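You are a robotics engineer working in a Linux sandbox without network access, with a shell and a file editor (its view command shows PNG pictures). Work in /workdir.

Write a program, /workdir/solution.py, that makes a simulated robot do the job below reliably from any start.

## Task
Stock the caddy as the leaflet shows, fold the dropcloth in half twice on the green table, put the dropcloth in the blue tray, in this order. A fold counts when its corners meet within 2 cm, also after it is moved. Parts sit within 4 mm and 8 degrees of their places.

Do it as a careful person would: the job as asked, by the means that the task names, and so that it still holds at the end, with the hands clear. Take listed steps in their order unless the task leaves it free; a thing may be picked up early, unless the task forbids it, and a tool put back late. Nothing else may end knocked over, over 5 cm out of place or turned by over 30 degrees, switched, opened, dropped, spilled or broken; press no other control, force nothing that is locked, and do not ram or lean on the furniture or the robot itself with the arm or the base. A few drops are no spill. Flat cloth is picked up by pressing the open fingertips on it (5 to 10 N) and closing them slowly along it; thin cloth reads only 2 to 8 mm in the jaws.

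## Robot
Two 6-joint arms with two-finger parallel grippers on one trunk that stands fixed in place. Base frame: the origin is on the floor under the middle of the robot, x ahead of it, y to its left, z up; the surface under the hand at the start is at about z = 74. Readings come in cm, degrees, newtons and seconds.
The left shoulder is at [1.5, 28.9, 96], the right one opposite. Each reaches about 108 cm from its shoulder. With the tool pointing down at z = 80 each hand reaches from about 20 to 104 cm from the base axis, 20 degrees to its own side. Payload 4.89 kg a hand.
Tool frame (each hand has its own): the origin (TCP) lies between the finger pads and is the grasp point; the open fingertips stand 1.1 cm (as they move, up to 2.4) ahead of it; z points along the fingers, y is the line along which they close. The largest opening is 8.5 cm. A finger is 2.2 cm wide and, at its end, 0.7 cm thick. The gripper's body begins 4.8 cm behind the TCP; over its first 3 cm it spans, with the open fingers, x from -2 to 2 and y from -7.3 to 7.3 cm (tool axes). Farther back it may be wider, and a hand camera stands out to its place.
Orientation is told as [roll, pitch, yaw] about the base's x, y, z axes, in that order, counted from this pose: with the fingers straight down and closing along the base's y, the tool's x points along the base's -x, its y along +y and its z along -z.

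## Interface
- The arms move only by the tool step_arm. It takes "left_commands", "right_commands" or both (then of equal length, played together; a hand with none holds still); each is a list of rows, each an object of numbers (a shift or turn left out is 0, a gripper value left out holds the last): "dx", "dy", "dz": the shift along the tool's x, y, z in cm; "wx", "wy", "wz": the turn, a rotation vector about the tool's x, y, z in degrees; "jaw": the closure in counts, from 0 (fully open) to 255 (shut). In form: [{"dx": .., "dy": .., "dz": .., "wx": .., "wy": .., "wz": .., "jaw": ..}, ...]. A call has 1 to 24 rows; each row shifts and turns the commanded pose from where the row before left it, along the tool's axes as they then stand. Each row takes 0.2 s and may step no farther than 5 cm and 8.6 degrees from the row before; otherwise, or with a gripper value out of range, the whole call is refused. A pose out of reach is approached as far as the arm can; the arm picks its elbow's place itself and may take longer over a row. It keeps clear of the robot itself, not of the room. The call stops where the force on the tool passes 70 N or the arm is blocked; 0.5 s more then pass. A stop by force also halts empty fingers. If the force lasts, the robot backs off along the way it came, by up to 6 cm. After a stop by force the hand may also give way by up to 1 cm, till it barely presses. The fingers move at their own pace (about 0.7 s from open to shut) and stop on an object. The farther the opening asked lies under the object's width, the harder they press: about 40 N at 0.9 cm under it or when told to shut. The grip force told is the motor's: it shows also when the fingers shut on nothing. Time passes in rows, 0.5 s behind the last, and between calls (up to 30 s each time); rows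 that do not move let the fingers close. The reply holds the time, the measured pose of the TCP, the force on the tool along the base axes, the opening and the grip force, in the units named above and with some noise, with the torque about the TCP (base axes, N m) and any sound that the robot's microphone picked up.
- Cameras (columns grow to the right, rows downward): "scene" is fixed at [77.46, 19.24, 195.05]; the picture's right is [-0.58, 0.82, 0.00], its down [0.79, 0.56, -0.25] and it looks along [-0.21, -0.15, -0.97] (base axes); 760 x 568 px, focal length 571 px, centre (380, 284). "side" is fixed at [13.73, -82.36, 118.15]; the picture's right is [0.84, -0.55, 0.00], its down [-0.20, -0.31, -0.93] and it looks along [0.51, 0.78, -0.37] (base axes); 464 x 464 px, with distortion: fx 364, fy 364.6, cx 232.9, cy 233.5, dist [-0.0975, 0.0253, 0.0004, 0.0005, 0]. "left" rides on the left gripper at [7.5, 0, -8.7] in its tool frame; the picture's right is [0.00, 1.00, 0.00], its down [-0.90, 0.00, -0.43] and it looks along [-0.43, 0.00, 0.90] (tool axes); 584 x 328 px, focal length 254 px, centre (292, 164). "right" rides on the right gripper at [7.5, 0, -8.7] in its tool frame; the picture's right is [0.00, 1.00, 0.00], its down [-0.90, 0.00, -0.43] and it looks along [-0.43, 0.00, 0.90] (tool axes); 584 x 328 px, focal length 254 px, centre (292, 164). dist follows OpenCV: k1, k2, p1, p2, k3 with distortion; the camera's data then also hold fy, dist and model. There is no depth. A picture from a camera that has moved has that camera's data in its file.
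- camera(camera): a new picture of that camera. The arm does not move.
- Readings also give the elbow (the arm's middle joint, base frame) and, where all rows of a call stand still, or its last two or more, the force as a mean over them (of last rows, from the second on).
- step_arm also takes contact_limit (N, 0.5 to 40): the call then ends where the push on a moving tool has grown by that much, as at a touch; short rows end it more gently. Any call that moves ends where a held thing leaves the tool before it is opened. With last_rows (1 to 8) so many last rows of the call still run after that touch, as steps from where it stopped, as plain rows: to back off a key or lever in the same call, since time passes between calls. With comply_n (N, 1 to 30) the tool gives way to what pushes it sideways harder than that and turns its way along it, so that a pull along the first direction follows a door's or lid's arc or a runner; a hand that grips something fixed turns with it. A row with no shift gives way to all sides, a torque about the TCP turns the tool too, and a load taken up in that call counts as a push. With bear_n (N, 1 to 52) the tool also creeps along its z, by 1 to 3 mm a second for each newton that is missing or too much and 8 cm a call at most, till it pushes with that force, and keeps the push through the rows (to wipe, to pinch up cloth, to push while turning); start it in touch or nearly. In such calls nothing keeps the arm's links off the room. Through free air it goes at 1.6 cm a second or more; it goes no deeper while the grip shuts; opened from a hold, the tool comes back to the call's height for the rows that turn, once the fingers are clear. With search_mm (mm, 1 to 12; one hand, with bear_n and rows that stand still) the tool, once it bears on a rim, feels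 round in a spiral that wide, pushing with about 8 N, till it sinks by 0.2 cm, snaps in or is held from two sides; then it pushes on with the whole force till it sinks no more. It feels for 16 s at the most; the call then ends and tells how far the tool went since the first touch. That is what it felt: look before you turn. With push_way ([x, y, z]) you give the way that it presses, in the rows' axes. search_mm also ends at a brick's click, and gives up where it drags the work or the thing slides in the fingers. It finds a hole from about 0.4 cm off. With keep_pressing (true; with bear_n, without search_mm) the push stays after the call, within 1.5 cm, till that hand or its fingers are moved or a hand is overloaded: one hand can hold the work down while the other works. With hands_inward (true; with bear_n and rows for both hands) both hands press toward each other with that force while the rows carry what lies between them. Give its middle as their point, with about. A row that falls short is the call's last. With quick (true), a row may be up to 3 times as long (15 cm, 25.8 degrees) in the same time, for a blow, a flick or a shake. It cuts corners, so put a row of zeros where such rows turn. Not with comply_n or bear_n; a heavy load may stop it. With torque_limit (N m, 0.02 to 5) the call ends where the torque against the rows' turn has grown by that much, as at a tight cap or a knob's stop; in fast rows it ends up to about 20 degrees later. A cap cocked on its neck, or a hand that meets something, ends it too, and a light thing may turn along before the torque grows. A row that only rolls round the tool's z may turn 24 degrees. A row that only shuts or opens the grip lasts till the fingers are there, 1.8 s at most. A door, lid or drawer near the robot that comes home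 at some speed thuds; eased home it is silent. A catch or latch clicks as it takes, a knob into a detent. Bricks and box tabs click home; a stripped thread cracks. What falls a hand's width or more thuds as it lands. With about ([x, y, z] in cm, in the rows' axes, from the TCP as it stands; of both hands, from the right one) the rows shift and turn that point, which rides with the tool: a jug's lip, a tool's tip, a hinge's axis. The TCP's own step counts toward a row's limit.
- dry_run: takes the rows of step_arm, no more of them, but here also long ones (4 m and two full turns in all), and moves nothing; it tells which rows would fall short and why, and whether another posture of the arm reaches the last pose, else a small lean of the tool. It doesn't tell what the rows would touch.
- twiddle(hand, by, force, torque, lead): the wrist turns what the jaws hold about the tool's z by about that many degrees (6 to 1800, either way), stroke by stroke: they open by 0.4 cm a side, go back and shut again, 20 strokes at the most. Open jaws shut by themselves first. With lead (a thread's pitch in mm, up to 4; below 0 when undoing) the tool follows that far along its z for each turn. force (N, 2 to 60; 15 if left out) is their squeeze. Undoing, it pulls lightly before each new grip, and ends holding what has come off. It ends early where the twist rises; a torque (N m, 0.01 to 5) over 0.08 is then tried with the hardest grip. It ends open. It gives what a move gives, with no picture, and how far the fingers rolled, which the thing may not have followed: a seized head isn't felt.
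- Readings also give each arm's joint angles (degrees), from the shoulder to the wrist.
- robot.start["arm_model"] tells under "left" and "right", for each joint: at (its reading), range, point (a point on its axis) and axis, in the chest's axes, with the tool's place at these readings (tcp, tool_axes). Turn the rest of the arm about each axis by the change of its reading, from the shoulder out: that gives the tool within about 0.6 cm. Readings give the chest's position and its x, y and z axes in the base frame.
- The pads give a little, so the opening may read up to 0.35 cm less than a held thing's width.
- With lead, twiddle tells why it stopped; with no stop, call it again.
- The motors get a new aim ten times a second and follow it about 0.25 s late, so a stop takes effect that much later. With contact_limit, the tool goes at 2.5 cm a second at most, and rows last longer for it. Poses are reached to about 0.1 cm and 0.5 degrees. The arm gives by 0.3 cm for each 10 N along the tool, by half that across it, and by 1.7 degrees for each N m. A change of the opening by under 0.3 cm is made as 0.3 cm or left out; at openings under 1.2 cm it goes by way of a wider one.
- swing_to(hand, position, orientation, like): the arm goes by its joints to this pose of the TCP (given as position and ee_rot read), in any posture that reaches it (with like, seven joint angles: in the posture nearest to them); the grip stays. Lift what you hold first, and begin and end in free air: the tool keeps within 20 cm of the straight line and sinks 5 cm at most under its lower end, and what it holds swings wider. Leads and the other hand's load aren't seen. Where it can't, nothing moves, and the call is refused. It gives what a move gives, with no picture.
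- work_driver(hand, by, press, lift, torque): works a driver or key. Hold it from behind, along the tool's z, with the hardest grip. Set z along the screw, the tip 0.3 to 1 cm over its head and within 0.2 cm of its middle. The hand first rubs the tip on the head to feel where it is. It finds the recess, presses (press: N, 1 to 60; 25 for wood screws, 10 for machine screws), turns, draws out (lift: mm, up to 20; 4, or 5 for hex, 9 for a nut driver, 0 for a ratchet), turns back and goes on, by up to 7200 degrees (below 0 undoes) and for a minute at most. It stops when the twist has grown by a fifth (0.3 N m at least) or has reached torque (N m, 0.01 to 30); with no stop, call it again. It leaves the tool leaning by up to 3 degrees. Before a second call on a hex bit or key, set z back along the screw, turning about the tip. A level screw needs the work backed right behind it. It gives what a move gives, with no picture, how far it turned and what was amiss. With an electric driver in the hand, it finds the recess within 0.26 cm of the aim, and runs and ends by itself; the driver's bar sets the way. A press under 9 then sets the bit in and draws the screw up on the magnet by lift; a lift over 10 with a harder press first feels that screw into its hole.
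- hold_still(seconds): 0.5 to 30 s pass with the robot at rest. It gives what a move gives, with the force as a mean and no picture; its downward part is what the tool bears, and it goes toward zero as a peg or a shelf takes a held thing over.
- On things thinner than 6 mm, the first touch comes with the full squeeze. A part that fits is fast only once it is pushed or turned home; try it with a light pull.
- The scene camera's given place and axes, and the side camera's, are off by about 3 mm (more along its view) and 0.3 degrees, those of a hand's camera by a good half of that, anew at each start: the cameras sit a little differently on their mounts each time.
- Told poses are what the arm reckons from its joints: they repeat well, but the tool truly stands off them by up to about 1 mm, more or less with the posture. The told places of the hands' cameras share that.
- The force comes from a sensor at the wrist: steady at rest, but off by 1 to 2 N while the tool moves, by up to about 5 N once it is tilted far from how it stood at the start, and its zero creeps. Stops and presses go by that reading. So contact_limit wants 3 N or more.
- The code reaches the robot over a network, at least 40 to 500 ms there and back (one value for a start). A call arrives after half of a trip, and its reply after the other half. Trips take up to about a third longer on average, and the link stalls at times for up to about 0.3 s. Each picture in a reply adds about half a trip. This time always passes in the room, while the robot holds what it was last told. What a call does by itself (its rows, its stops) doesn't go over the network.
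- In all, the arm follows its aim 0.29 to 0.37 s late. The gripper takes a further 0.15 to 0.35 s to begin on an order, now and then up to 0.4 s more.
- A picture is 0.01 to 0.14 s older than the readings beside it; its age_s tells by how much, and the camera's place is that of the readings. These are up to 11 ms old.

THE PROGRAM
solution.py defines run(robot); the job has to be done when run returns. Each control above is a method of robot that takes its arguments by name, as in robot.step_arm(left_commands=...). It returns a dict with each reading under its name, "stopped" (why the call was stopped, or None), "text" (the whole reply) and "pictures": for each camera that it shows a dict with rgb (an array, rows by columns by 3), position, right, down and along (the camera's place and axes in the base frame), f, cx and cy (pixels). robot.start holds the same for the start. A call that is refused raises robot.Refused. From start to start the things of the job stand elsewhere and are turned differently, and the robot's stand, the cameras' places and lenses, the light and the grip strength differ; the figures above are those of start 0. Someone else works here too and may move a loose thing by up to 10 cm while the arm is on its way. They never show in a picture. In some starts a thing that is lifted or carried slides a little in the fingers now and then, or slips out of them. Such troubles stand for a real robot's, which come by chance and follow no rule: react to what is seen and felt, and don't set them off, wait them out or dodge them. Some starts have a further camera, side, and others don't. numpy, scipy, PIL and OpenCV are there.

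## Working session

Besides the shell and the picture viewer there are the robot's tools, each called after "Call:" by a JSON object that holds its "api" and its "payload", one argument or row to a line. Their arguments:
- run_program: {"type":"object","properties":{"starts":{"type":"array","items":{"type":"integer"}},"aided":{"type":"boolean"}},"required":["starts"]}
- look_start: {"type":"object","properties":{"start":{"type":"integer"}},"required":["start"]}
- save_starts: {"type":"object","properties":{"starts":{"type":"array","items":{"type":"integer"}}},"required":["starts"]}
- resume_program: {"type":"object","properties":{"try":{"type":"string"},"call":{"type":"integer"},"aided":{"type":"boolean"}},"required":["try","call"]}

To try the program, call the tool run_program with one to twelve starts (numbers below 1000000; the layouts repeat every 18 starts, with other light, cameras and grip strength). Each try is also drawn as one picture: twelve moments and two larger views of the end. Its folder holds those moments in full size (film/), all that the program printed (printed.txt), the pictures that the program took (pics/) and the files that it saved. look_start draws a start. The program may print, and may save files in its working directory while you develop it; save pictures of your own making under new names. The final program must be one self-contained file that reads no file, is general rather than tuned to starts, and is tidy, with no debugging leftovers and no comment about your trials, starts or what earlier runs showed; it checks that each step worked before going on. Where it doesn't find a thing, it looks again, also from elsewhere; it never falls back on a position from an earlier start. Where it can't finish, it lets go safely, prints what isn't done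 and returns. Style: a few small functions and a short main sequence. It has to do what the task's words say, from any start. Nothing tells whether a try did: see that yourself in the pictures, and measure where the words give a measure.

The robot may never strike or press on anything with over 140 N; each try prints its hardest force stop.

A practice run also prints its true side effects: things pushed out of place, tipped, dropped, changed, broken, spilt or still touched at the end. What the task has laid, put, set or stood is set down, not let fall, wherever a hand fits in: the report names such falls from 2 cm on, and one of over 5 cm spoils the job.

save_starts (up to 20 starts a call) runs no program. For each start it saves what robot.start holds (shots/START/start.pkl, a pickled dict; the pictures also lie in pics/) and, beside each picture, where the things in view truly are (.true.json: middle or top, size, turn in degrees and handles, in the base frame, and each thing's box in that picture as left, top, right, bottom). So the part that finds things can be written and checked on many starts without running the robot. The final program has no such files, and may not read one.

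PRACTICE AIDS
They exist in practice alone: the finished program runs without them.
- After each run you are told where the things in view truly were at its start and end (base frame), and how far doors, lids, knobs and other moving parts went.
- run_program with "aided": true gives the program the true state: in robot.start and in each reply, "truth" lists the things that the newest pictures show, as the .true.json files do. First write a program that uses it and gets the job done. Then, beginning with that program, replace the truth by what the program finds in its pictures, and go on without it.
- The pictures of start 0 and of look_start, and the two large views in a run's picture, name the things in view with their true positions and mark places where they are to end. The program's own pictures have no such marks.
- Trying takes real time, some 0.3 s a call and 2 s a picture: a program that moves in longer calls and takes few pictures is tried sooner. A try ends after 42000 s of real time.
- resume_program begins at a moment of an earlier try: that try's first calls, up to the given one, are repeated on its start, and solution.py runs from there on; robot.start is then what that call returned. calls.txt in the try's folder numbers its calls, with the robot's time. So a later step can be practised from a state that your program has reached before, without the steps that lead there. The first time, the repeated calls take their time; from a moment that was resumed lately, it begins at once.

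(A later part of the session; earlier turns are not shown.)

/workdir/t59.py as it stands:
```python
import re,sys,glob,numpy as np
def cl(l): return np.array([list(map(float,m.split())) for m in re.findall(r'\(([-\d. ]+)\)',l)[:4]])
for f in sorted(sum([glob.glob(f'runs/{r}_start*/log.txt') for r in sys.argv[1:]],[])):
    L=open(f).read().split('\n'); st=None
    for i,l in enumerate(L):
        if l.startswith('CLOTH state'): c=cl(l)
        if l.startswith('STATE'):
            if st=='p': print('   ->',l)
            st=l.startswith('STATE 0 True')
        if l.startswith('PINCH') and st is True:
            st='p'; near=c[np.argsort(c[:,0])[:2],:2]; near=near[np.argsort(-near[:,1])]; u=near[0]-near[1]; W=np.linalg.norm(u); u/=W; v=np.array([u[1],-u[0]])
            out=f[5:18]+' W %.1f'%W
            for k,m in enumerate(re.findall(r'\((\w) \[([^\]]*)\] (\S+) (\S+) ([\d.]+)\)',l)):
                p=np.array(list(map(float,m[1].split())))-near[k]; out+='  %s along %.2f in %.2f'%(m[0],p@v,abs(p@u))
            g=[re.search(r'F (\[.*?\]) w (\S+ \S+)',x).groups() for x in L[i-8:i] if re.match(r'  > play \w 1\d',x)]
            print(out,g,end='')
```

Call:
{"api": "run_program", "payload": {
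  "starts": [126,128,130,131,132,133,134,137,138,140,142,143],
  "aided": true
}}

```text
start 126: the program ran to its end; ended at 996 s after 710 calls; force stops 0; side effects: tk cloth is still touched; picture: runs/027_start126/film.png
truly, at the start (base frame, cm): sage sample pot middle [59.9, -31.9, 76.9], turned -70.0 degrees; brick sample pot middle [48.3, -10.2, 76.9], turned 37.0 degrees; slate sample pot middle [58.0, -43.5, 76.9], turned -97.0 degrees; trim sample pot middle [60.4, -16.9, 76.9], turned -137.0 degrees; mini roller sleeve middle [73.2, -24.8, 79.0], turned -162.0 degrees; mini roller sleeve middle [66.7, -29.7, 79.0], turned 116.0 degrees; painter tape roll middle [73.8, -6.6, 75.8], turned 66.0 degrees; wall filler bottle middle [74.0, -31.1, 79.0], turned -97.0 degrees; sanding block middle [69.6, -43.8, 77.3], turned -82.0 degrees; dropcloth middle [63.3, 17.7, 76.4], its own corners [[59.6, 22.5, 74.1], [62.1, 4.3, 76.0], [65.2, 19.8, 81.4], [68.7, 32.1, 74.1]], 18% lying open; blue tray top [59.7, 51.0, 74.4], turned -71.0 degrees; leaflet middle [90.2, -25.0, 97.3], turned -90.0 degrees; paint caddy middle [44.0, -28.0, 77.0], turned -90.0 degrees
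truly, at the end (base frame, cm): sage sample pot middle [39.4, -18.3, 77.8], turned -70.0 degrees; brick sample pot middle [39.4, -24.9, 77.8], turned 134.0 degrees; slate sample pot middle [39.4, -31.3, 77.8], turned -61.0 degrees; trim sample pot middle [39.4, -37.6, 77.8], turned -177.0 degrees; mini roller sleeve middle [45.0, -18.3, 79.9], turned -167.0 degrees; mini roller sleeve middle [50.8, -18.3, 79.9], turned 118.0 degrees; painter tape roll middle [48.2, -27.9, 76.7], turned 25.0 degrees; wall filler bottle middle [47.9, -27.9, 79.9], turned -67.0 degrees; sanding block middle [47.8, -38.0, 78.2], turned -90.0 degrees; dropcloth middle [76.6, 22.9, 79.2], its own corners [[58.6, 8.6, 74.8], [70.5, 19.2, 74.1], [80.5, 32.9, 75.2], [76.8, 30.6, 74.5]], 22% lying open; green table top [65.5, 15.0, 74.0], turned -90.0 degrees; blue tray top [59.7, 51.0, 74.4], turned -71.0 degrees; blue tray middle [59.7, 51.0, 76.0], turned -71.0 degrees
thshdropcloth: the cloth has slipped out of the ; thshshshsfF1 0.9; fF2 1.4; tdropcloth: there is no room to handle it; tlate

start 128: the program ran to its end; ended at 1107 s after 774 calls; force stops 0; side effects: tk cloth is still touched; picture: runs/027_start128/film.png
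truly, at the start (base frame, cm): sage sample pot middle [47.9, -30.3, 76.9], turned -136.0 degrees; brick sample pot middle [49.2, -11.1, 76.9], turned 178.0 degrees; slate sample pot middle [50.1, -38.1, 76.9], turned 96.0 degrees; trim sample pot middle [47.9, -18.2, 76.9], turned -13.0 degrees; mini roller sleeve middle [58.2, -12.5, 79.0], turned -138.0 degrees; mini roller sleeve middle [44.1, 4.2, 79.0], turned 161.0 degrees; painter tape roll middle [63.4, 0.7, 75.8], turned 41.0 degrees; wall filler bottle middle [64.7, -21.7, 79.0], turned -90.0 degrees; sanding block middle [65.2, -38.6, 77.3], turned 66.0 degrees; dropcloth middle [41.0, 19.3, 76.4], its own corners [[37.4, 23.8, 74.1], [37.7, 7.0, 76.5], [43.6, 22.1, 81.9], [46.9, 33.7, 74.1]], 17% lying open; green table top [55.5, 20.0, 74.0], turned -90.0 degrees; blue tray top [51.0, 58.6, 74.4], turned -110.0 degrees; leaflet middle [79.4, -19.5, 97.3], turned -90.0 degrees; paint caddy middle [34.0, -23.0, 77.0], turned -90.0 degrees
truly, at the end (base frame, cm): sage sample pot middle [29.4, -13.5, 77.8], turned -136.0 degrees; brick sample pot middle [29.5, -19.9, 77.8], turned -172.0 degrees; slate sample pot middle [29.4, -26.2, 77.8], turned 56.0 degrees; trim sample pot middle [29.4, -32.7, 77.8], turned -48.0 degrees; mini roller sleeve middle [40.7, -13.2, 79.9], turned -137.0 degrees; mini roller sleeve middle [34.9, -13.2, 79.9], turned 163.0 degrees; painter tape roll middle [38.0, -22.9, 76.7], turned 4.0 degrees; wall filler bottle middle [38.0, -23.0, 79.9], turned -90.0 degrees; sanding block middle [37.8, -33.0, 78.2], turned 90.0 degrees; dropcloth middle [60.3, 21.5, 76.7], its own corners [[54.2, 30.8, 74.3], [42.2, 0.1, 75.8], [43.9, 28.1, 74.1], [80.1, 34.5, 89.3]], 44% lying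 open; green table top [55.5, 20.0, 74.0], turned -90.0 degrees; blue tray top [51.0, 58.6, 74.4], turned -110.0 degrees; blue tray middle [51.0, 58.6, 76.0], turned -110.0 degrees
thshdropcloth: the fingers did not get a clean h; hdropcloth: a pose is out of reach; thsthshshdropcloth: a pose is out of reach; tdropcloth: stopped in row 2 (left hand): the; tdropcloth: stopped in row 5 (left hand): the; tdropcloth: stopped in row 4 (left hand): the; tdropcloth: stopped in row 5 (left hand): the; tlate

start 130: the program ran to its end; ended at 1110 s after 834 calls; force stops 0; side effects: tk cloth on the floor; picture: runs/027_start130/film.png
truly, at the start (base frame, cm): sage sample pot middle [55.9, -41.2, 76.9], turned 38.0 degrees; brick sample pot middle [55.1, -27.1, 76.9], turned -128.0 degrees; slate sample pot middle [45.4, -47.2, 76.9], turned -136.0 degrees; trim sample pot middle [50.7, -0.5, 77.0], turned 97.0 degrees; mini roller sleeve middle [53.3, -18.8, 79.0], turned 82.0 degrees; mini roller sleeve middle [65.1, -37.8, 79.0], turned 99.0 degrees; painter tape roll middle [69.2, -6.0, 75.8], turned 137.0 degrees; wall filler bottle middle [71.3, -24.0, 79.0], turned -5.0 degrees; sanding block middle [72.5, -36.1, 77.3], turned -26.0 degrees; dropcloth middle [54.5, 12.5, 76.6], its own corners [[50.1, 16.3, 74.1], [51.8, 0.8, 74.0], [51.4, 13.8, 81.2], [55.1, 27.3, 74.1]], 15% lying open; green table top [60.5, 15.0, 74.0], turned -90.0 degrees; blue tray top [52.3, 53.8, 74.4], turned -92.0 degrees; leaflet middle [85.6, -24.9, 97.3], turned -90.0 degrees; paint caddy middle [39.0, -28.0, 77.0], turned -90.0 degrees
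truly, at the end (base frame, cm): sage sample pot middle [55.9, -41.2, 76.9], turned 38.0 degrees; brick sample pot middle [55.1, -27.1, 76.9], turned -128.0 degrees; slate sample pot middle [45.4, -47.2, 76.9], turned -136.0 degrees; trim sample pot middle [51.8, 2.4, 76.2], turned 76.0 degrees; mini roller sleeve middle [45.8, -18.3, 79.9], turned 80.0 degrees; mini roller sleeve middle [70.0, -28.5, 75.8], turned 118.0 degrees; painter tape roll middle [43.1, -27.9, 76.7], turned 167.0 degrees; wall filler bottle middle [43.0, -28.1, 79.9], turned -5.0 degrees; sanding block middle [43.0, -38.1, 78.2], turned -90.0 degrees; dropcloth middle [23.4, 3.1, 4.3], its own corners [[42.8, 7.3, 0.1], [15.0, 15.9, 6.0], [15.4, -12.1, 4.7], [17.8, 7.9, 5.8]], 26% lying open; green table top [60.5, 15.0, 74.0], turned -90.0 degrees; blue tray top [52.3, 53.8, 74.4], turned -92.0 degrees; leaflet middle [85.6, -24.9, 97.3], turned -90.0 degrees; paint caddy middle [39.1, -28.0, 77.0], turned -90.0 degrees
sanding block: stopped in row 8 (right hand); roller sleeve: it was not found; roller sleeve: it was not found; roller sleeve: it was not found; roller sleeve: it was not found; roller sleeve: it was not found; roller sleeve: it was not found; roller sleeve: it was not found; the roller sleeve is not in the caddy; thshshsthsthshstdropcloth: the fingers did not get a clean h; fF1 2.4; tdropcloth: the cloth has slipped out of the ; EXC Unfinished('the cloth is not on the table')

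start 131: the program ran to its end; ended at 924 s after 764 calls; force stops 0; side effects: tk cloth is still touched; picture: runs/027_start131/film.png
truly, at the start (base frame, cm): sage sample pot middle [54.3, -43.7, 76.9], turned -60.0 degrees; brick sample pot middle [49.9, -19.4, 76.9], turned -24.0 degrees; slate sample pot middle [54.1, -52.4, 76.9], turned -120.0 degrees; trim sample pot middle [54.1, -32.0, 76.9], turned -66.0 degrees; mini roller sleeve middle [61.5, -49.2, 79.0], turned -62.0 degrees; mini roller sleeve middle [71.8, -45.0, 79.0], turned -177.0 degrees; painter tape roll middle [65.8, -6.6, 75.8], turned 95.0 degrees; wall filler bottle middle [63.8, -35.5, 79.0], turned -98.0 degrees; sanding block middle [63.4, -54.8, 77.3], turned -92.0 degrees; dropcloth middle [51.5, 9.8, 76.6], its own corners [[45.7, 11.3, 74.1], [58.4, -1.3, 76.8], [50.4, 14.7, 81.8], [47.2, 24.0, 74.1]], 17% lying open; green table top [60.5, 5.0, 74.0], turned -90.0 degrees; blue tray top [48.2, 49.1, 74.4], turned -101.0 degrees; leaflet middle [85.2, -35.0, 97.3], turned -90.0 degrees; paint caddy middle [39.0, -38.0, 77.0], turned -90.0 degrees
truly, at the end (base frame, cm): sage sample pot middle [34.3, -28.5, 77.8], turned -56.0 degrees; brick sample pot middle [34.5, -34.9, 77.8], turned 12.0 degrees; slate sample pot middle [34.4, -41.2, 77.8], turned -156.0 degrees; trim sample pot middle [34.4, -47.7, 77.8], turned -105.0 degrees; mini roller sleeve middle [40.0, -28.2, 79.9], turned -62.0 degrees; mini roller sleeve middle [45.8, -28.2, 79.9], turned -177.0 degrees; painter tape roll middle [43.2, -38.0, 76.7], turned 56.0 degrees; wall filler bottle middle [43.0, -38.1, 79.9], turned -98.0 degrees; sanding block middle [42.8, -48.1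, 78.2], turned -90.0 degrees; dropcloth middle [65.8, 6.1, 74.8], its own corners [[37.6, 16.5, 74.1], [80.0, 23.8, 76.6], [79.5, -2.9, 74.1], [49.5, -2.1, 74.5]], 63% lying open; green table top [60.5, 5.0, 74.0], turned -90.0 degrees; blue tray top [48.2, 49.1, 74.4], turned -101.0 degrees; blue tray middle [48.2, 49.1, 76.0], turned -101.0 degrees
sample pot: the fingers did not get hold of ; thshshsfF1 2.8; thshshshsthshslate

start 132: the program ran to its end; ended at 1016 s after 771 calls; force stops 0; side effects: tk cloth is still touched; picture: runs/027_start132/film.png
truly, at the start (base frame, cm): sage sample pot middle [79.0, -34.2, 76.9], turned -96.0 degrees; brick sample pot middle [78.4, -3.1, 76.9], turned -39.0 degrees; slate sample pot middle [68.2, -28.5, 76.9], turned 62.0 degrees; trim sample pot middle [81.2, -13.3, 76.9], turned 123.0 degrees; mini roller sleeve middle [69.1, -48.4, 79.0], turned -9.0 degrees; mini roller sleeve middle [67.7, -38.9, 79.0], turned 109.0 degrees; painter tape roll middle [80.8, -24.0, 75.8], turned 99.0 degrees; wall filler bottle middle [86.0, -41.2, 79.0], turned -22.0 degrees; sanding block middle [77.9, -47.1, 77.3], turned -83.0 degrees; dropcloth middle [64.2, 5.4, 76.4], its own corners [[59.7, 8.9, 74.1], [66.9, -7.5, 76.5], [63.9, 8.5, 82.3], [66.5, 20.8, 74.1]], 17% lying open; green table top [75.5, 10.0, 74.0], turned -90.0 degrees; blue tray top [72.7, 48.2, 74.4], turned -84.0 degrees; paint caddy middle [54.0, -33.0, 77.0], turned -90.0 degrees
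truly, at the end (base frame, cm): sage sample pot middle [49.5, -23.4, 77.8], turned -99.0 degrees; brick sample pot middle [49.4, -29.8, 77.8], turned -2.0 degrees; slate sample pot middle [49.4, -36.3, 77.8], turned 101.0 degrees; trim sample pot middle [49.4, -42.6, 77.8], turned 162.0 degrees; mini roller sleeve middle [55.0, -23.2, 79.9], turned -10.0 degrees; mini roller sleeve middle [60.8, -23.3, 79.9], turned 107.0 degrees; painter tape roll middle [58.1, -33.0, 76.7], turned 34.0 degrees; wall filler bottle middle [58.0, -33.1, 79.9], turned -22.0 degrees; sanding block middle [57.8, -43.0, 78.2], turned -90.0 degrees; dropcloth middle [72.8, 7.2, 74.8], its own corners [[59.1, -19.7, 74.1], [56.4, 31.8, 75.2], [82.0, 28.6, 79.4], [77.4, -16.2, 75.1]], 76% lying open; green table top [75.5, 10.0, 74.0], turned -90.0 degrees; blue tray top [72.7, 48.3, 74.4], turned -85.0 degrees; blue tray middle [72.7, 48.3, 76.0], turned -85.0 degrees
thshshsfF1 0.7; fF2 26.9; thshsfF1 0.5; fF2 28.9; thshslate

start 133: the program ran to its end; ended at 1065 s after 931 calls; force stops 0; side effects: none; picture: runs/027_start133/film.png
truly, at the start (base frame, cm): sage sample pot middle [53.9, -34.7, 76.9], turned -87.0 degrees; brick sample pot middle [47.2, -5.5, 76.9], turned 150.0 degrees; slate sample pot middle [69.9, -31.8, 76.9], turned 130.0 degrees; trim sample pot middle [60.9, -41.4, 76.9], turned -78.0 degrees; mini roller sleeve middle [62.0, -32.3, 79.0], turned -13.0 degrees; mini roller sleeve middle [56.8, -49.6, 79.0], turned 111.0 degrees; painter tape roll middle [70.4, -16.1, 75.8], turned 178.0 degrees; wall filler bottle middle [54.9, -23.3, 79.0], turned 124.0 degrees; sanding block middle [69.8, -45.7, 77.3], turned -129.0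 degrees; dropcloth middle [48.6, 9.1, 76.5], its own corners [[45.1, 13.0, 74.1], [47.5, -2.9, 77.7], [48.5, 14.0, 80.9], [53.7, 24.7, 74.1]], 16% lying open; green table top [60.5, 10.0, 74.0], turned -90.0 degrees; blue tray top [48.4, 49.5, 74.4], turned -73.0 degrees; leaflet middle [84.4, -30.7, 97.3], turned -90.0 degrees; paint caddy middle [39.0, -33.0, 77.0], turned -90.0 degrees; blue tray middle [48.4, 49.5, 76.0], turned -73.0 degrees
truly, at the end (base frame, cm): sage sample pot middle [34.5, -23.4, 77.8], turned -87.0 degrees; brick sample pot middle [34.4, -29.8, 77.8], turned -172.0 degrees; slate sample pot middle [34.4, -36.2, 77.8], turned 169.0 degrees; trim sample pot middle [34.4, -42.6, 77.8], turned -118.0 degrees; mini roller sleeve middle [45.8, -23.2, 79.9], turned -14.0 degrees; mini roller sleeve middle [40.0, -23.2, 79.9], turned 110.0 degrees; painter tape roll middle [43.1, -32.9, 76.7], turned 142.0 degrees; wall filler bottle middle [42.9, -33.0, 79.9], turned 124.0 degrees; sanding block middle [42.8, -42.9, 78.2], turned -90.0 degrees; dropcloth middle [43.7, 1.5, 74.5], its own corners [[27.1, 5.4, 75.1], [38.0, -14.4, 74.4], [38.7, -14.7, 74.1], [27.2, 3.5, 75.3]], 34% lying open; green table top [60.5, 10.0, 74.0], turned -90.0 degrees; blue tray top [48.4, 49.5, 74.4], turned -73.0 degrees; paint caddy middle [39.0, -33.0, 77.0], turned -90.0 degrees
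sample pot: it was not found; thsthshshsthshsfF1 1.7; fF2 1.1; cF3 0.9; DONE; thshsfF1 1.5; fF2 23.2; late

start 134: the program ran to its end; ended at 990 s after 801 calls; force stops 0; side effects: tk cloth is still touched; picture: runs/027_start134/film.png
truly, at the start (base frame, cm): sage sample pot middle [63.4, -37.1, 76.9], turned -67.0 degrees; brick sample pot middle [77.5, -9.2, 76.9], turned -4.0 degrees; slate sample pot middle [65.3, -47.1, 76.9], turned 88.0 degrees; trim sample pot middle [62.7, -20.7, 76.9], turned -111.0 degrees; mini roller sleeve middle [66.2, -13.8, 79.0], turned -23.0 degrees; mini roller sleeve middle [78.0, -41.0, 79.0], turned 105.0 degrees; painter tape roll middle [77.5, -27.7, 75.8], turned 72.0 degrees; wall filler bottle middle [71.2, -39.6, 79.0], turned 113.0 degrees; sanding block middle [78.0, -48.0, 77.3], turned -96.0 degrees; dropcloth middle [64.4, 9.6, 76.4], its own corners [[58.7, 11.6, 74.1], [70.2, -2.4, 76.2], [65.1, 10.1, 82.3], [61.6, 25.0, 74.1]], 18% lying open; green table top [70.5, 10.0, 74.0], turned -90.0 degrees; blue tray top [63.5, 52.2, 74.4], turned -113.0 degrees; leaflet middle [95.2, -30.0, 97.3], turned -90.0 degrees; paint caddy middle [49.0, -33.0, 77.0], turned -90.0 degrees
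truly, at the end (base frame, cm): sage sample pot middle [44.3, -23.4, 77.8], turned -67.0 degrees; brick sample pot middle [44.3, -29.9, 77.8], turned 34.0 degrees; slate sample pot middle [44.3, -36.2, 77.8], turned 125.0 degrees; trim sample pot middle [44.4, -42.6, 77.8], turned -151.0 degrees; mini roller sleeve middle [55.7, -23.2, 79.9], turned -23.0 degrees; mini roller sleeve middle [50.0, -23.1, 79.9], turned 106.0 degrees; painter tape roll middle [52.9, -33.1, 76.7], turned 67.0 degrees; wall filler bottle middle [52.9, -33.0, 79.9], turned 113.0 degrees; sanding block middle [52.8, -43.0, 78.2], turned -90.0 degrees; dropcloth middle [84.1, 20.0, 80.0], its own corners [[85.3, 27.8, 80.2], [85.8, 26.0, 89.1], [83.9, 23.6, 91.2], [67.6, 14.4, 74.4]], 18% lying open; green table top [70.5, 10.0, 74.0], turned -90.0 degrees; blue tray top [63.5, 52.2, 74.4], turned -113.0 degrees; blue tray middle [63.5, 52.2, 76.0], turned -113.0 degrees
thshshsfF1 3.5; thshshsfF1 1.1; fF2 24.8; tdropcloth: there is no room to handle it; tlate

start 137: the program ran to its end; ended at 979 s after 720 calls; force stops 0; side effects: tk cloth is still touched; picture: runs/027_start137/film.png
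truly, at the start (base frame, cm): sage sample pot middle [70.1, -3.1, 76.9], turned 97.0 degrees; brick sample pot middle [53.9, -14.8, 76.9], turned 37.0 degrees; slate sample pot middle [52.0, -50.8, 76.9], turned 92.0 degrees; trim sample pot middle [62.6, -26.1, 76.9], turned -107.0 degrees; mini roller sleeve middle [58.3, -34.5, 79.0], turned 91.0 degrees; mini roller sleeve middle [72.8, -41.5, 79.0], turned 77.0 degrees; painter tape roll middle [68.0, -13.9, 75.8], turned 154.0 degrees; wall filler bottle middle [71.4, -27.3, 79.0], turned -36.0 degrees; sanding block middle [64.8, -43.9, 77.3], turned -35.0 degrees; dropcloth middle [56.8, 16.4, 76.3], its own corners [[50.5, 17.3, 74.1], [64.1, 4.6, 75.8], [55.6, 21.1, 80.0], [51.8, 30.9, 74.1]], 19% lying open; green table top [65.5, 10.0, 74.0], turned -90.0 degrees; blue tray top [63.3, 49.5, 74.4], turned -89.0 degrees; paint caddy middle [44.0, -33.0, 77.0], turned -90.0 degrees; leaflet middle [90.2, -30.0, 97.3], turned -90.0 degrees
truly, at the end (base frame, cm): sage sample pot middle [39.4, -23.5, 77.8], turned 96.0 degrees; brick sample pot middle [39.4, -29.8, 77.8], turned 59.0 degrees; slate sample pot middle [39.4, -36.2, 77.8], turned 133.0 degrees; trim sample pot middle [39.4, -42.5, 77.8], turned -146.0 degrees; mini roller sleeve middle [50.7, -23.2, 79.9], turned 91.0 degrees; mini roller sleeve middle [44.9, -23.2, 79.9], turned 77.0 degrees; painter tape roll middle [47.9, -32.9, 76.7], turned 119.0 degrees; wall filler bottle middle [48.0, -33.1, 79.9], turned -36.0 degrees; sanding block middle [47.8, -43.0, 78.2], turned -90.0 degrees; dropcloth middle [78.5, 20.1, 79.0], its own corners [[70.2, 18.7, 74.1], [74.0, 21.5, 74.2], [65.4, 12.8, 74.3], [65.9, 18.1, 76.4]], 17% lying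 open; green table top [65.5, 10.0, 74.0], turned -90.0 degrees; blue tray top [63.3, 49.5, 74.4], turned -89.0 degrees; blue tray middle [63.3, 49.5, 76.0], turned -89.0 degrees
thshshsthshshshsfF1 0.7; fF2 28.1; tdropcloth: there is no room to handle it; tlate

start 138: the program ran to its end; ended at 930 s after 748 calls; force stops 0; side effects: tk cloth is still touched; picture: runs/027_start138/film.png
truly, at the start (base frame, cm): sage sample pot middle [68.1, -45.7, 76.9], turned -83.0 degrees; brick sample pot middle [58.9, -24.9, 76.9], turned 162.0 degrees; slate sample pot middle [67.9, -58.6, 76.9], turned 162.0 degrees; trim sample pot middle [75.9, -20.6, 76.9], turned -85.0 degrees; mini roller sleeve middle [78.1, -48.9, 79.0], turned -22.0 degrees; mini roller sleeve middle [85.8, -42.2, 79.0], turned -23.0 degrees; painter tape roll middle [74.4, -32.0, 75.8], turned -138.0 degrees; wall filler bottle middle [87.1, -54.5, 79.0], turned 5.0 degrees; sanding block middle [84.2, -61.5, 77.3], turned -102.0 degrees; dropcloth middle [60.7, -3.6, 76.3], its own corners [[55.5, -0.4, 74.1], [64.1, -16.4, 75.8], [62.9, 1.3, 80.8], [59.6, 11.7, 74.1]], 19% lying open; green table top [75.5, -5.0, 74.0], turned -90.0 degrees; blue tray top [61.5, 36.6, 74.4], turned -90.0 degrees; paint caddy middle [54.0, -48.0, 77.0], turned -90.0 degrees; blue tray middle [61.5, 36.6, 76.0], turned -90.0 degrees
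truly, at the end (base frame, cm): sage sample pot middle [49.4, -38.4, 77.8], turned -83.0 degrees; brick sample pot middle [49.4, -44.7, 77.8], turned -162.0 degrees; slate sample pot middle [49.3, -51.2, 77.8], turned 125.0 degrees; trim sample pot middle [49.3, -57.6, 77.8], turned -49.0 degrees; mini roller sleeve middle [54.9, -38.3, 79.9], turned -21.0 degrees; mini roller sleeve middle [60.8, -38.3, 79.9], turned -24.0 degrees; painter tape roll middle [58.0, -47.9, 76.7], turned -176.0 degrees; wall filler bottle middle [57.9, -48.0, 79.9], turned 5.0 degrees; sanding block middle [57.6, -58.0, 78.2], turned -90.0 degrees; dropcloth middle [74.0, -7.8, 74.9], its own corners [[61.0, 12.9, 74.4], [56.4, -30.9, 74.1], [82.1, -29.2, 80.7], [79.0, 9.7, 74.2]], 69% lying open; green table top [75.5, -5.0, 74.0], turned -90.0 degrees; blue tray top [61.5, 36.6, 74.4], turned -90.0 degrees; leaflet middle [100.2, -45.0, 97.3], turned -90.0 degrees; paint caddy middle [53.9, -48.0, 77.0], turned -90.0 degrees
thshshsfF1 0.9; fF2 24.3; thshshsthshslate

start 140: the program ran to its end; ended at 1045 s after 807 calls; force stops 0; side effects: none; picture: runs/027_start140/film.png
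truly, at the start (base frame, cm): sage sample pot middle [64.0, -36.5, 76.9], turned -168.0 degrees; brick sample pot middle [69.7, -6.3, 76.9], turned 107.0 degrees; slate sample pot middle [68.5, -46.7, 76.9], turned -114.0 degrees; trim sample pot middle [50.6, -4.1, 77.0], turned -57.0 degrees; mini roller sleeve middle [72.7, -22.3, 79.0], turned -166.0 degrees; mini roller sleeve middle [73.0, -34.4, 79.0], turned 19.0 degrees; painter tape roll middle [81.6, -24.8, 75.8], turned 88.0 degrees; wall filler bottle middle [80.6, -37.6, 79.0], turned 49.0 degrees; sanding block middle [81.3, -48.2, 77.3], turned 130.0 degrees; dropcloth middle [56.6, 7.1, 76.5], its own corners [[51.0, 8.2, 74.1], [57.1, -4.2, 74.1], [58.3, 15.6, 80.3], [53.5, 22.3, 74.1]], 18% lying open; green table top [70.5, 10.0, 74.0], turned -90.0 degrees; blue tray top [61.6, 54.1, 74.4], turned -95.0 degrees; paint caddy middle [49.0, -33.0, 77.0], turned -90.0 degrees; leaflet middle [95.2, -30.0, 97.3], turned -90.0 degrees
truly, at the end (base frame, cm): sage sample pot middle [64.0, -36.5, 76.9], turned -168.0 degrees; brick sample pot middle [69.7, -6.3, 76.9], turned 107.0 degrees; slate sample pot middle [68.5, -46.7, 76.9], turned -114.0 degrees; trim sample pot middle [51.3, -3.8, 76.9], turned -66.0 degrees; mini roller sleeve middle [72.7, -22.3, 79.0], turned -166.0 degrees; mini roller sleeve middle [73.0, -34.4, 79.0], turned 19.0 degrees; painter tape roll middle [86.5, -31.2, 75.8], turned 88.0 degrees; wall filler bottle middle [80.6, -37.6, 79.0], turned 49.0 degrees; sanding block middle [52.7, -43.0, 78.2], turned 90.0 degrees; dropcloth middle [68.7, 20.6, 74.2], its own corners [[82.8, 35.8, 74.3], [44.8, 39.7, 74.1], [42.9, 4.2, 74.1], [85.8, 1.6, 74.2]], 90% lying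 open; green table top [70.5, 10.0, 74.0], turned -90.0 degrees; blue tray top [61.6, 54.1, 74.4], turned -95.0 degrees; paint caddy middle [49.0, -33.0, 77.0], turned -90.0 degrees; blue tray middle [61.6, 54.1, 76.0], turned -95.0 degrees
tape roll: the fingers did not get hold of i; tape roll: it was not found; tape roll: it was not found; tape roll: it was not found; tape roll: it was not found; tape roll: it was not found; tape roll: it was not found; the tape roll is not in the caddy; thshshsdropcloth: there is no room to handle it; dropcloth: there is no room to handle it; dropcloth: there is no room to handle it; dropcloth: there is no room to handle it; dropcloth: there is no room to handle it; dropcloth: there is no room to handle it; dropcloth: there is no room to handle it; dropcloth: there is no room to handle it; dropcloth: there is no room to handle it; dropcloth: there is no room to handle it; dropcloth: there is no room to handle it; dropcloth: there is no room to handle it; dropcloth: there is no room to handle it; dropcloth: there is no room to handle it; dropcloth: there is no room to handle it; dropcloth: there is no room to handle it; dropcloth: there is no room to handle it; dropcloth: there is no room to handle it; dropcloth: there is no room to handle it; dropcloth: there is no room to handle it; dropcloth: there is no room to handle it; dropcloth: there is no room to handle it; dropcloth: there is no room to handle it; EXC Unfinished('the dropcloth is not folded and in the tray')

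start 142: the program ran to its end; ended at 1023 s after 806 calls; force stops 0; side effects: tk cloth is still touched; picture: runs/027_start142/film.png
truly, at the start (base frame, cm): sage sample pot middle [77.9, -35.4, 76.9], turned 81.0 degrees; brick sample pot middle [60.9, -20.0, 76.9], turned -135.0 degrees; slate sample pot middle [58.2, -53.2, 76.9], turned -73.0 degrees; trim sample pot middle [58.5, -34.0, 76.9], turned -88.0 degrees; mini roller sleeve middle [64.7, -33.6, 79.0], turned 10.0 degrees; mini roller sleeve middle [62.2, -44.2, 79.0], turned 53.0 degrees; painter tape roll middle [73.5, -19.1, 75.8], turned -45.0 degrees; wall filler bottle middle [72.3, -45.4, 79.0], turned -125.0 degrees; sanding block middle [74.5, -52.6, 77.3], turned -96.0 degrees; dropcloth middle [57.4, 9.1, 76.3], its own corners [[52.7, 13.0, 74.1], [60.1, -3.6, 75.5], [59.4, 13.4, 79.8], [61.6, 23.8, 74.1]], 18% lying open; green table top [65.5, 5.0, 74.0], turned -90.0 degrees; blue tray top [63.0, 45.2, 74.4], turned -84.0 degrees; paint caddy middle [44.0, -38.0, 77.0], turned -90.0 degrees; leaflet middle [90.2, -35.0, 97.3], turned -90.0 degrees
truly, at the end (base frame, cm): sage sample pot middle [39.3, -28.5, 77.8], turned 81.0 degrees; brick sample pot middle [39.5, -34.9, 77.8], turned -99.0 degrees; slate sample pot middle [39.4, -41.2, 77.8], turned -113.0 degrees; trim sample pot middle [39.5, -47.6, 77.8], turned -128.0 degrees; mini roller sleeve middle [45.0, -28.2, 79.9], turned 10.0 degrees; mini roller sleeve middle [50.7, -28.2, 79.9], turned 53.0 degrees; painter tape roll middle [48.2, -37.9, 76.7], turned -83.0 degrees; wall filler bottle middle [47.9, -38.0, 79.9], turned -125.0 degrees; sanding block middle [47.8, -48.0, 78.2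], turned -90.0 degrees; dropcloth middle [70.6, 4.7, 75.4], its own corners [[72.1, -19.3, 80.7], [75.3, 5.0, 75.3], [68.6, 32.8, 77.3], [53.1, -4.1, 74.1]], 36% lying open; green table top [65.5, 5.0, 74.0], turned -90.0 degrees; blue tray top [63.0, 45.2, 74.4], turned -84.0 degrees; leaflet middle [90.2, -35.0, 97.3], turned -90.0 degrees; paint caddy middle [44.0, -38.0, 77.0], turned -90.0 degrees
thsthshsfF1 3.7; thsthshsfF1 0.9; fF2 26.2; thslate

start 143: the program ran to its end; ended at 992 s after 705 calls; force stops 0; side effects: tk cloth is still touched; picture: runs/027_start143/film.png
truly, at the start (base frame, cm): sage sample pot middle [62.3, -37.1, 76.9], turned -108.0 degrees; brick sample pot middle [59.0, -16.2, 76.9], turned 1.0 degrees; slate sample pot middle [58.1, -47.0, 76.9], turned -56.0 degrees; trim sample pot middle [63.5, -6.4, 76.9], turned -137.0 degrees; mini roller sleeve middle [47.5, -8.3, 79.0], turned -155.0 degrees; mini roller sleeve middle [65.9, -29.8, 79.0], turned 153.0 degrees; painter tape roll middle [75.7, -23.6, 75.8], turned 97.0 degrees; wall filler bottle middle [75.5, -37.7, 79.0], turned 92.0 degrees; sanding block middle [68.0, -46.1, 77.3], turned -106.0 degrees; dropcloth middle [56.8, 5.5, 76.2], its own corners [[51.3, 7.4, 74.1], [59.5, -6.2, 75.8], [61.0, 9.8, 81.5], [53.0, 20.1, 74.1]], 17% lying open; green table top [65.5, 10.0, 74.0], turned -90.0 degrees; blue tray top [65.5, 53.4, 74.4], turned -88.0 degrees; paint caddy middle [44.0, -33.0, 77.0], turned -90.0 degrees; leaflet middle [90.2, -30.0, 97.3], turned -90.0 degrees
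truly, at the end (base frame, cm): sage sample pot middle [39.4, -23.4, 77.8], turned -108.0 degrees; brick sample pot middle [39.4, -29.8, 77.8], turned 38.0 degrees; slate sample pot middle [39.3, -36.2, 77.8], turned -96.0 degrees; trim sample pot middle [39.5, -42.6, 77.8], turned -176.0 degrees; mini roller sleeve middle [50.8, -23.1, 79.9], turned -155.0 degrees; mini roller sleeve middle [45.0, -23.2, 79.9], turned 153.0 degrees; painter tape roll middle [48.2, -32.9, 76.7], turned 59.0 degrees; wall filler bottle middle [48.0, -33.0, 79.9], turned 93.0 degrees; sanding block middle [47.8, -42.9, 78.2], turned -90.0 degrees; dropcloth middle [63.9, 6.8, 74.8], its own corners [[52.8, -20.6, 75.5], [45.9, 30.3, 74.1], [72.3, 28.7, 79.6], [70.7, -15.6, 74.2]], 75% lying open; green table top [65.5, 10.0, 74.0], turned -90.0 degrees; blue tray top [65.5, 53.4, 74.4], turned -88.0 degrees; blue tray middle [65.5, 53.4, 76.0], turned -88.0 degrees
thshshsfF1 0.8; fF2 24.8; thsthsthshslate
```

```bash
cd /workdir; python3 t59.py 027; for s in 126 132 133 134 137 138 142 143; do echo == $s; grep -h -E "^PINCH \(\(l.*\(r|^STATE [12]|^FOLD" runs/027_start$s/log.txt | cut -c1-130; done
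```

```text
027_start126/ W 35.1  l along 25.35 in 2.12  r along 25.24 in 2.12 [('[0.5, 0.4, 7.0]', '0.23 40.6'), ('[-1.4, 1.5, 3.7]', '0.23 40.8')]   -> STATE 1 True ERR1 0.94
027_start130/ W 34.6  l along 25.53 in 2.45  r along 25.02 in 1.98 [('[-2.8, 0.1, 9.6]', '0.24 34.7'), ('[2.1, 0.4, 5.9]', '0.24 34.4')]   -> STATE 1 False ERR1 2.41
027_start131/ W 35.4  l along 24.80 in 1.94  r along 25.17 in 2.28 [('[1.0, 0.3, 7.3]', '0.27 10.3'), ('[-0.5, 1.1, 7.9]', '0.42 4.4')]   -> STATE 1 False ERR1 2.79
027_start132/ W 35.3  l along 25.02 in 1.32  r along 25.34 in 2.09 [('[1.2, 0.0, 6.2]', '0.24 29.4'), ('[-0.1, -0.3, 5.7]', '0.52 4.3')]   -> STATE 1 True ERR1 0.71
027_start132/ W 35.6  l along 25.20 in 1.94  r along 25.32 in 1.92 [('[0.3, -0.1, 6.0]', '0.24 29.0'), ('[0.5, 1.2, 7.3]', '0.6 4.2')]   -> STATE 1 True ERR1 0.46
027_start133/ W 34.8  l along 25.08 in 2.43  r along 24.96 in 1.69 [('[1.7, -0.3, 7.1]', '0.6 3.5'), ('[2.3, 0.3, 5.2]', '0.48 5.0')]   -> STATE 1 True ERR1 1.72
027_start133/ W 35.4  l along 25.13 in 2.58  r along 24.77 in 1.57 [('[1.0, -0.7, 6.4]', '0.23 41.3'), ('[0.9, -1.8, 9.9]', '0.16 42.2')]   -> STATE 1 True ERR1 1.47
027_start134/ W 35.0  l along 24.94 in 1.78  r along 25.05 in 2.32 [('[0.3, -0.7, 7.0]', '0.48 4.1'), ('[2.2, 1.2, 7.3]', '0.51 4.3')]   -> STATE 1 False ERR1 3.54
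027_start134/ W 34.8  l along 25.06 in 1.99  r along 24.97 in 1.92 [('[1.2, -0.3, 6.7]', '0.24 40.7'), ('[0.7, 0.1, 4.9]', '0.19 41.0')]   -> STATE 1 True ERR1 1.06
027_start137/ W 35.3  l along 25.20 in 2.09  r along 25.20 in 1.98 [('[2.2, -0.1, 6.9]', '0.53 4.9'), ('[-0.2, -0.6, 5.8]', '0.31 3.8')]   -> STATE 1 True ERR1 0.73
027_start138/ W 34.9  l along 24.89 in 2.15  r along 25.10 in 2.24 [('[1.6, 0.0, 6.8]', '0.53 6.6'), ('[0.0, -0.8, 5.7]', '0.53 3.0')]   -> STATE 1 True ERR1 0.86
027_start142/ W 35.6  l along 25.08 in 2.12  r along 25.16 in 2.04 [('[1.2, -0.9, 6.1]', '0.19 44.0'), ('[2.2, 1.4, 5.4]', '0.24 44.0')]   -> STATE 1 False ERR1 3.73
027_start142/ W 34.9  l along 24.92 in 1.35  r along 24.96 in 2.13 [('[0.7, -0.7, 7.8]', '0.24 44.0'), ('[1.3, 0.7, 5.2]', '0.24 43.9')]   -> STATE 1 True ERR1 0.88
027_start143/ W 35.5  l along 25.25 in 2.06  r along 25.07 in 2.10 [('[0.1, 0.6, 9.3]', '0.52 3.9'), ('[1.5, 1.1, 7.9]', '0.64 4.2')]   -> STATE 1 True ERR1 0.84
== 126
PINCH ((l [60.78 31.82] 105.50 0.23 40.60) (r [69.03  2.07] -74.50 0.23 40.60)) False 
FOLD 1 [25.16 25.47] [35.62 35.55] 0.43 apart 0.45
STATE 1 True ERR1 0.94
PINCH ((l [61.43  9.86] -0.63 0.59 8.10) (r [40.12 10.1 ] -0.63 0.73 12.10)) False 
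FOLD 2 [17.32 18.7 ] [25.42 26.11] 0.60 apart 2.09
STATE 2 False ERR2 1.42
== 132
PINCH ((l [72.82 29.38] 90.57 0.24 28.70) (r [73.14 -2.51] -89.43 0.24 29.20)) False 
FOLD 1 [25.49 25.38] [35.86 35.58] 0.52 apart 0.60
STATE 1 True ERR1 0.71
PINCH ((l [69.05  7.12] 0.32 0.56 3.50) (r [47.61  7.  ] 0.32 0.24 28.60)) False 
FOLD 2 [30.33 14.75] [30.38 28.8 ] 3.11 apart 25.84
STATE 2 False ERR2 26.93
PINCH ((l [73.86 30.16] 92.95 0.24 28.60) (r [75.5  -1.57] -87.05 0.24 29.20)) False 
FOLD 1 [25.16 25.48] [36.18 35.25] 0.51 apart 0.82
STATE 1 True ERR1 0.46
PINCH ((l [68.86  7.48] -0.10 0.52 3.10) (r [47.54  7.52] -0.10 0.24 28.60)) False 
FOLD 2 [33.91 15.28] [36.97 26.66] 5.00 apart 34.51
STATE 2 False ERR2 28.94
== 133
PINCH ((l [61.08 29.87] 89.78 0.23 41.60) (r [60.96 -0.81] -90.22 0.23 41.80)) False 
FOLD 1 [25.73 25.8 ] [35.59 35.4 ] 0.64 apart 1.11
STATE 1 True ERR1 1.72
PINCH ((l [61.05  6.32] -1.34 0.36 41.80) (r [39.29  6.83] -1.34 0.23 41.70)) False 
FOLD 2 [17.97 17.98] [25.39 25.82] 0.31 apart 0.66
STATE 2 True ERR2 1.14
PINCH ((l [61.25 27.25] 97.13 0.23 41.80) (r [65.13 -3.79] -82.87 0.16 42.30)) False 
FOLD 1 [25.63 25.58] [35.83 35.44] 0.48 apart 0.83
STATE 1 True ERR1 1.47
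PINCH ((l [60.85  6.85] -0.38 0.56 6.80) (r [39.25  6.99] -0.38 0.23 41.40)) False 
FOLD 2 [32.11 12.06] [31.35 28.71] 4.01 apart 29.53
STATE 2 False ERR2 23.23
== 134
PINCH ((l [67.27 31.48] 102.07 0.24 41.10) (r [73.74  1.22] -77.93 0.24 41.00)) False 
FOLD 1 [25.04 25.94] [36.62 35.06] 1.34 apart 1.78
STATE 1 False ERR1 3.54
PINCH ((l [65.82 31.37] 103.49 0.24 40.70) (r [73.01  1.35] -76.51 0.19 40.70)) False 
FOLD 1 [25.74 25.72] [35.84 35.57] 0.53 apart 1.04
STATE 1 True ERR1 1.06
PINCH ((l [64.13  6.7 ] -0.31 0.56 6.90) (r [42.39  6.82] -0.31 0.24 40.70)) False 
FOLD 2 [26.38 16.79] [32.88 25.81] 6.26 apart 19.00
STATE 2 False ERR2 24.76
== 137
PINCH ((l [64.06 33.48] 89.02 0.24 39.80) (r [63.53  2.25] -90.98 0.24 40.00)) False 
FOLD 1 [25.4 25.4] [35.95 36.02] 0.39 apart 0.54
STATE 1 True ERR1 0.73
PINCH ((l [61.4   7.65] -0.12 0.36 39.60) (r [40.   7.7] -0.12 0.24 39.20)) False 
FOLD 2 [27.44 14.96] [29.97 25.96] 4.43 apart 20.10
STATE 2 False ERR2 28.08
== 138
PINCH ((l [76.24 20.3 ] 87.25 0.25 31.10) (r [ 74.78 -10.13] -92.75 0.25 30.40)) False 
FOLD 1 [25.53 25.71] [36.07 35.34] 0.64 apart 1.09
STATE 1 True ERR1 0.86
PINCH ((l [69.26 -6.63] 0.38 0.56 4.80) (r [47.65 -6.77] 0.38 0.25 31.40)) False 
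FOLD 2 [28.6  17.26] [36.   24.89] 5.74 apart 24.34
STATE 2 False ERR2 24.33
== 142
PINCH ((l [61.67 26.9 ] 94.98 0.19 43.80) (r [64.4  -4.45] -85.02 0.24 43.80)) False 
FOLD 1 [24.92 25.85] [37.61 35.72] 1.85 apart 2.43
STATE 1 False ERR1 3.73
PINCH ((l [59.66 25.13] 101.99 0.24 43.80) (r [66.18 -5.56] -78.01 0.24 44.00)) False 
FOLD 1 [25.34 25.52] [35.79 35.48] 0.48 apart 0.61
STATE 1 True ERR1 0.88
PINCH ((l [61.4   2.98] 0.54 0.24 43.80) (r [39.97  2.77] 0.54 0.24 43.60)) False 
FOLD 2 [29.64 16.02] [27.76 29.98] 3.45 apart 24.09
STATE 2 False ERR2 26.21
== 143
PINCH ((l [66.74 35.23] 84.15 0.24 26.80) (r [63.56  4.09] -95.85 0.24 26.50)) False 
FOLD 1 [25.35 25.41] [35.82 35.75] 0.40 apart 0.45
STATE 1 True ERR1 0.84
PINCH ((l [61.58  7.81] 0.07 0.56 2.80) (r [40.2   7.79] 0.07 0.24 26.90)) False 
FOLD 2 [29.07 14.32] [30.93 36.34] 7.30 apart 23.50
STATE 2 False ERR2 24.78
```

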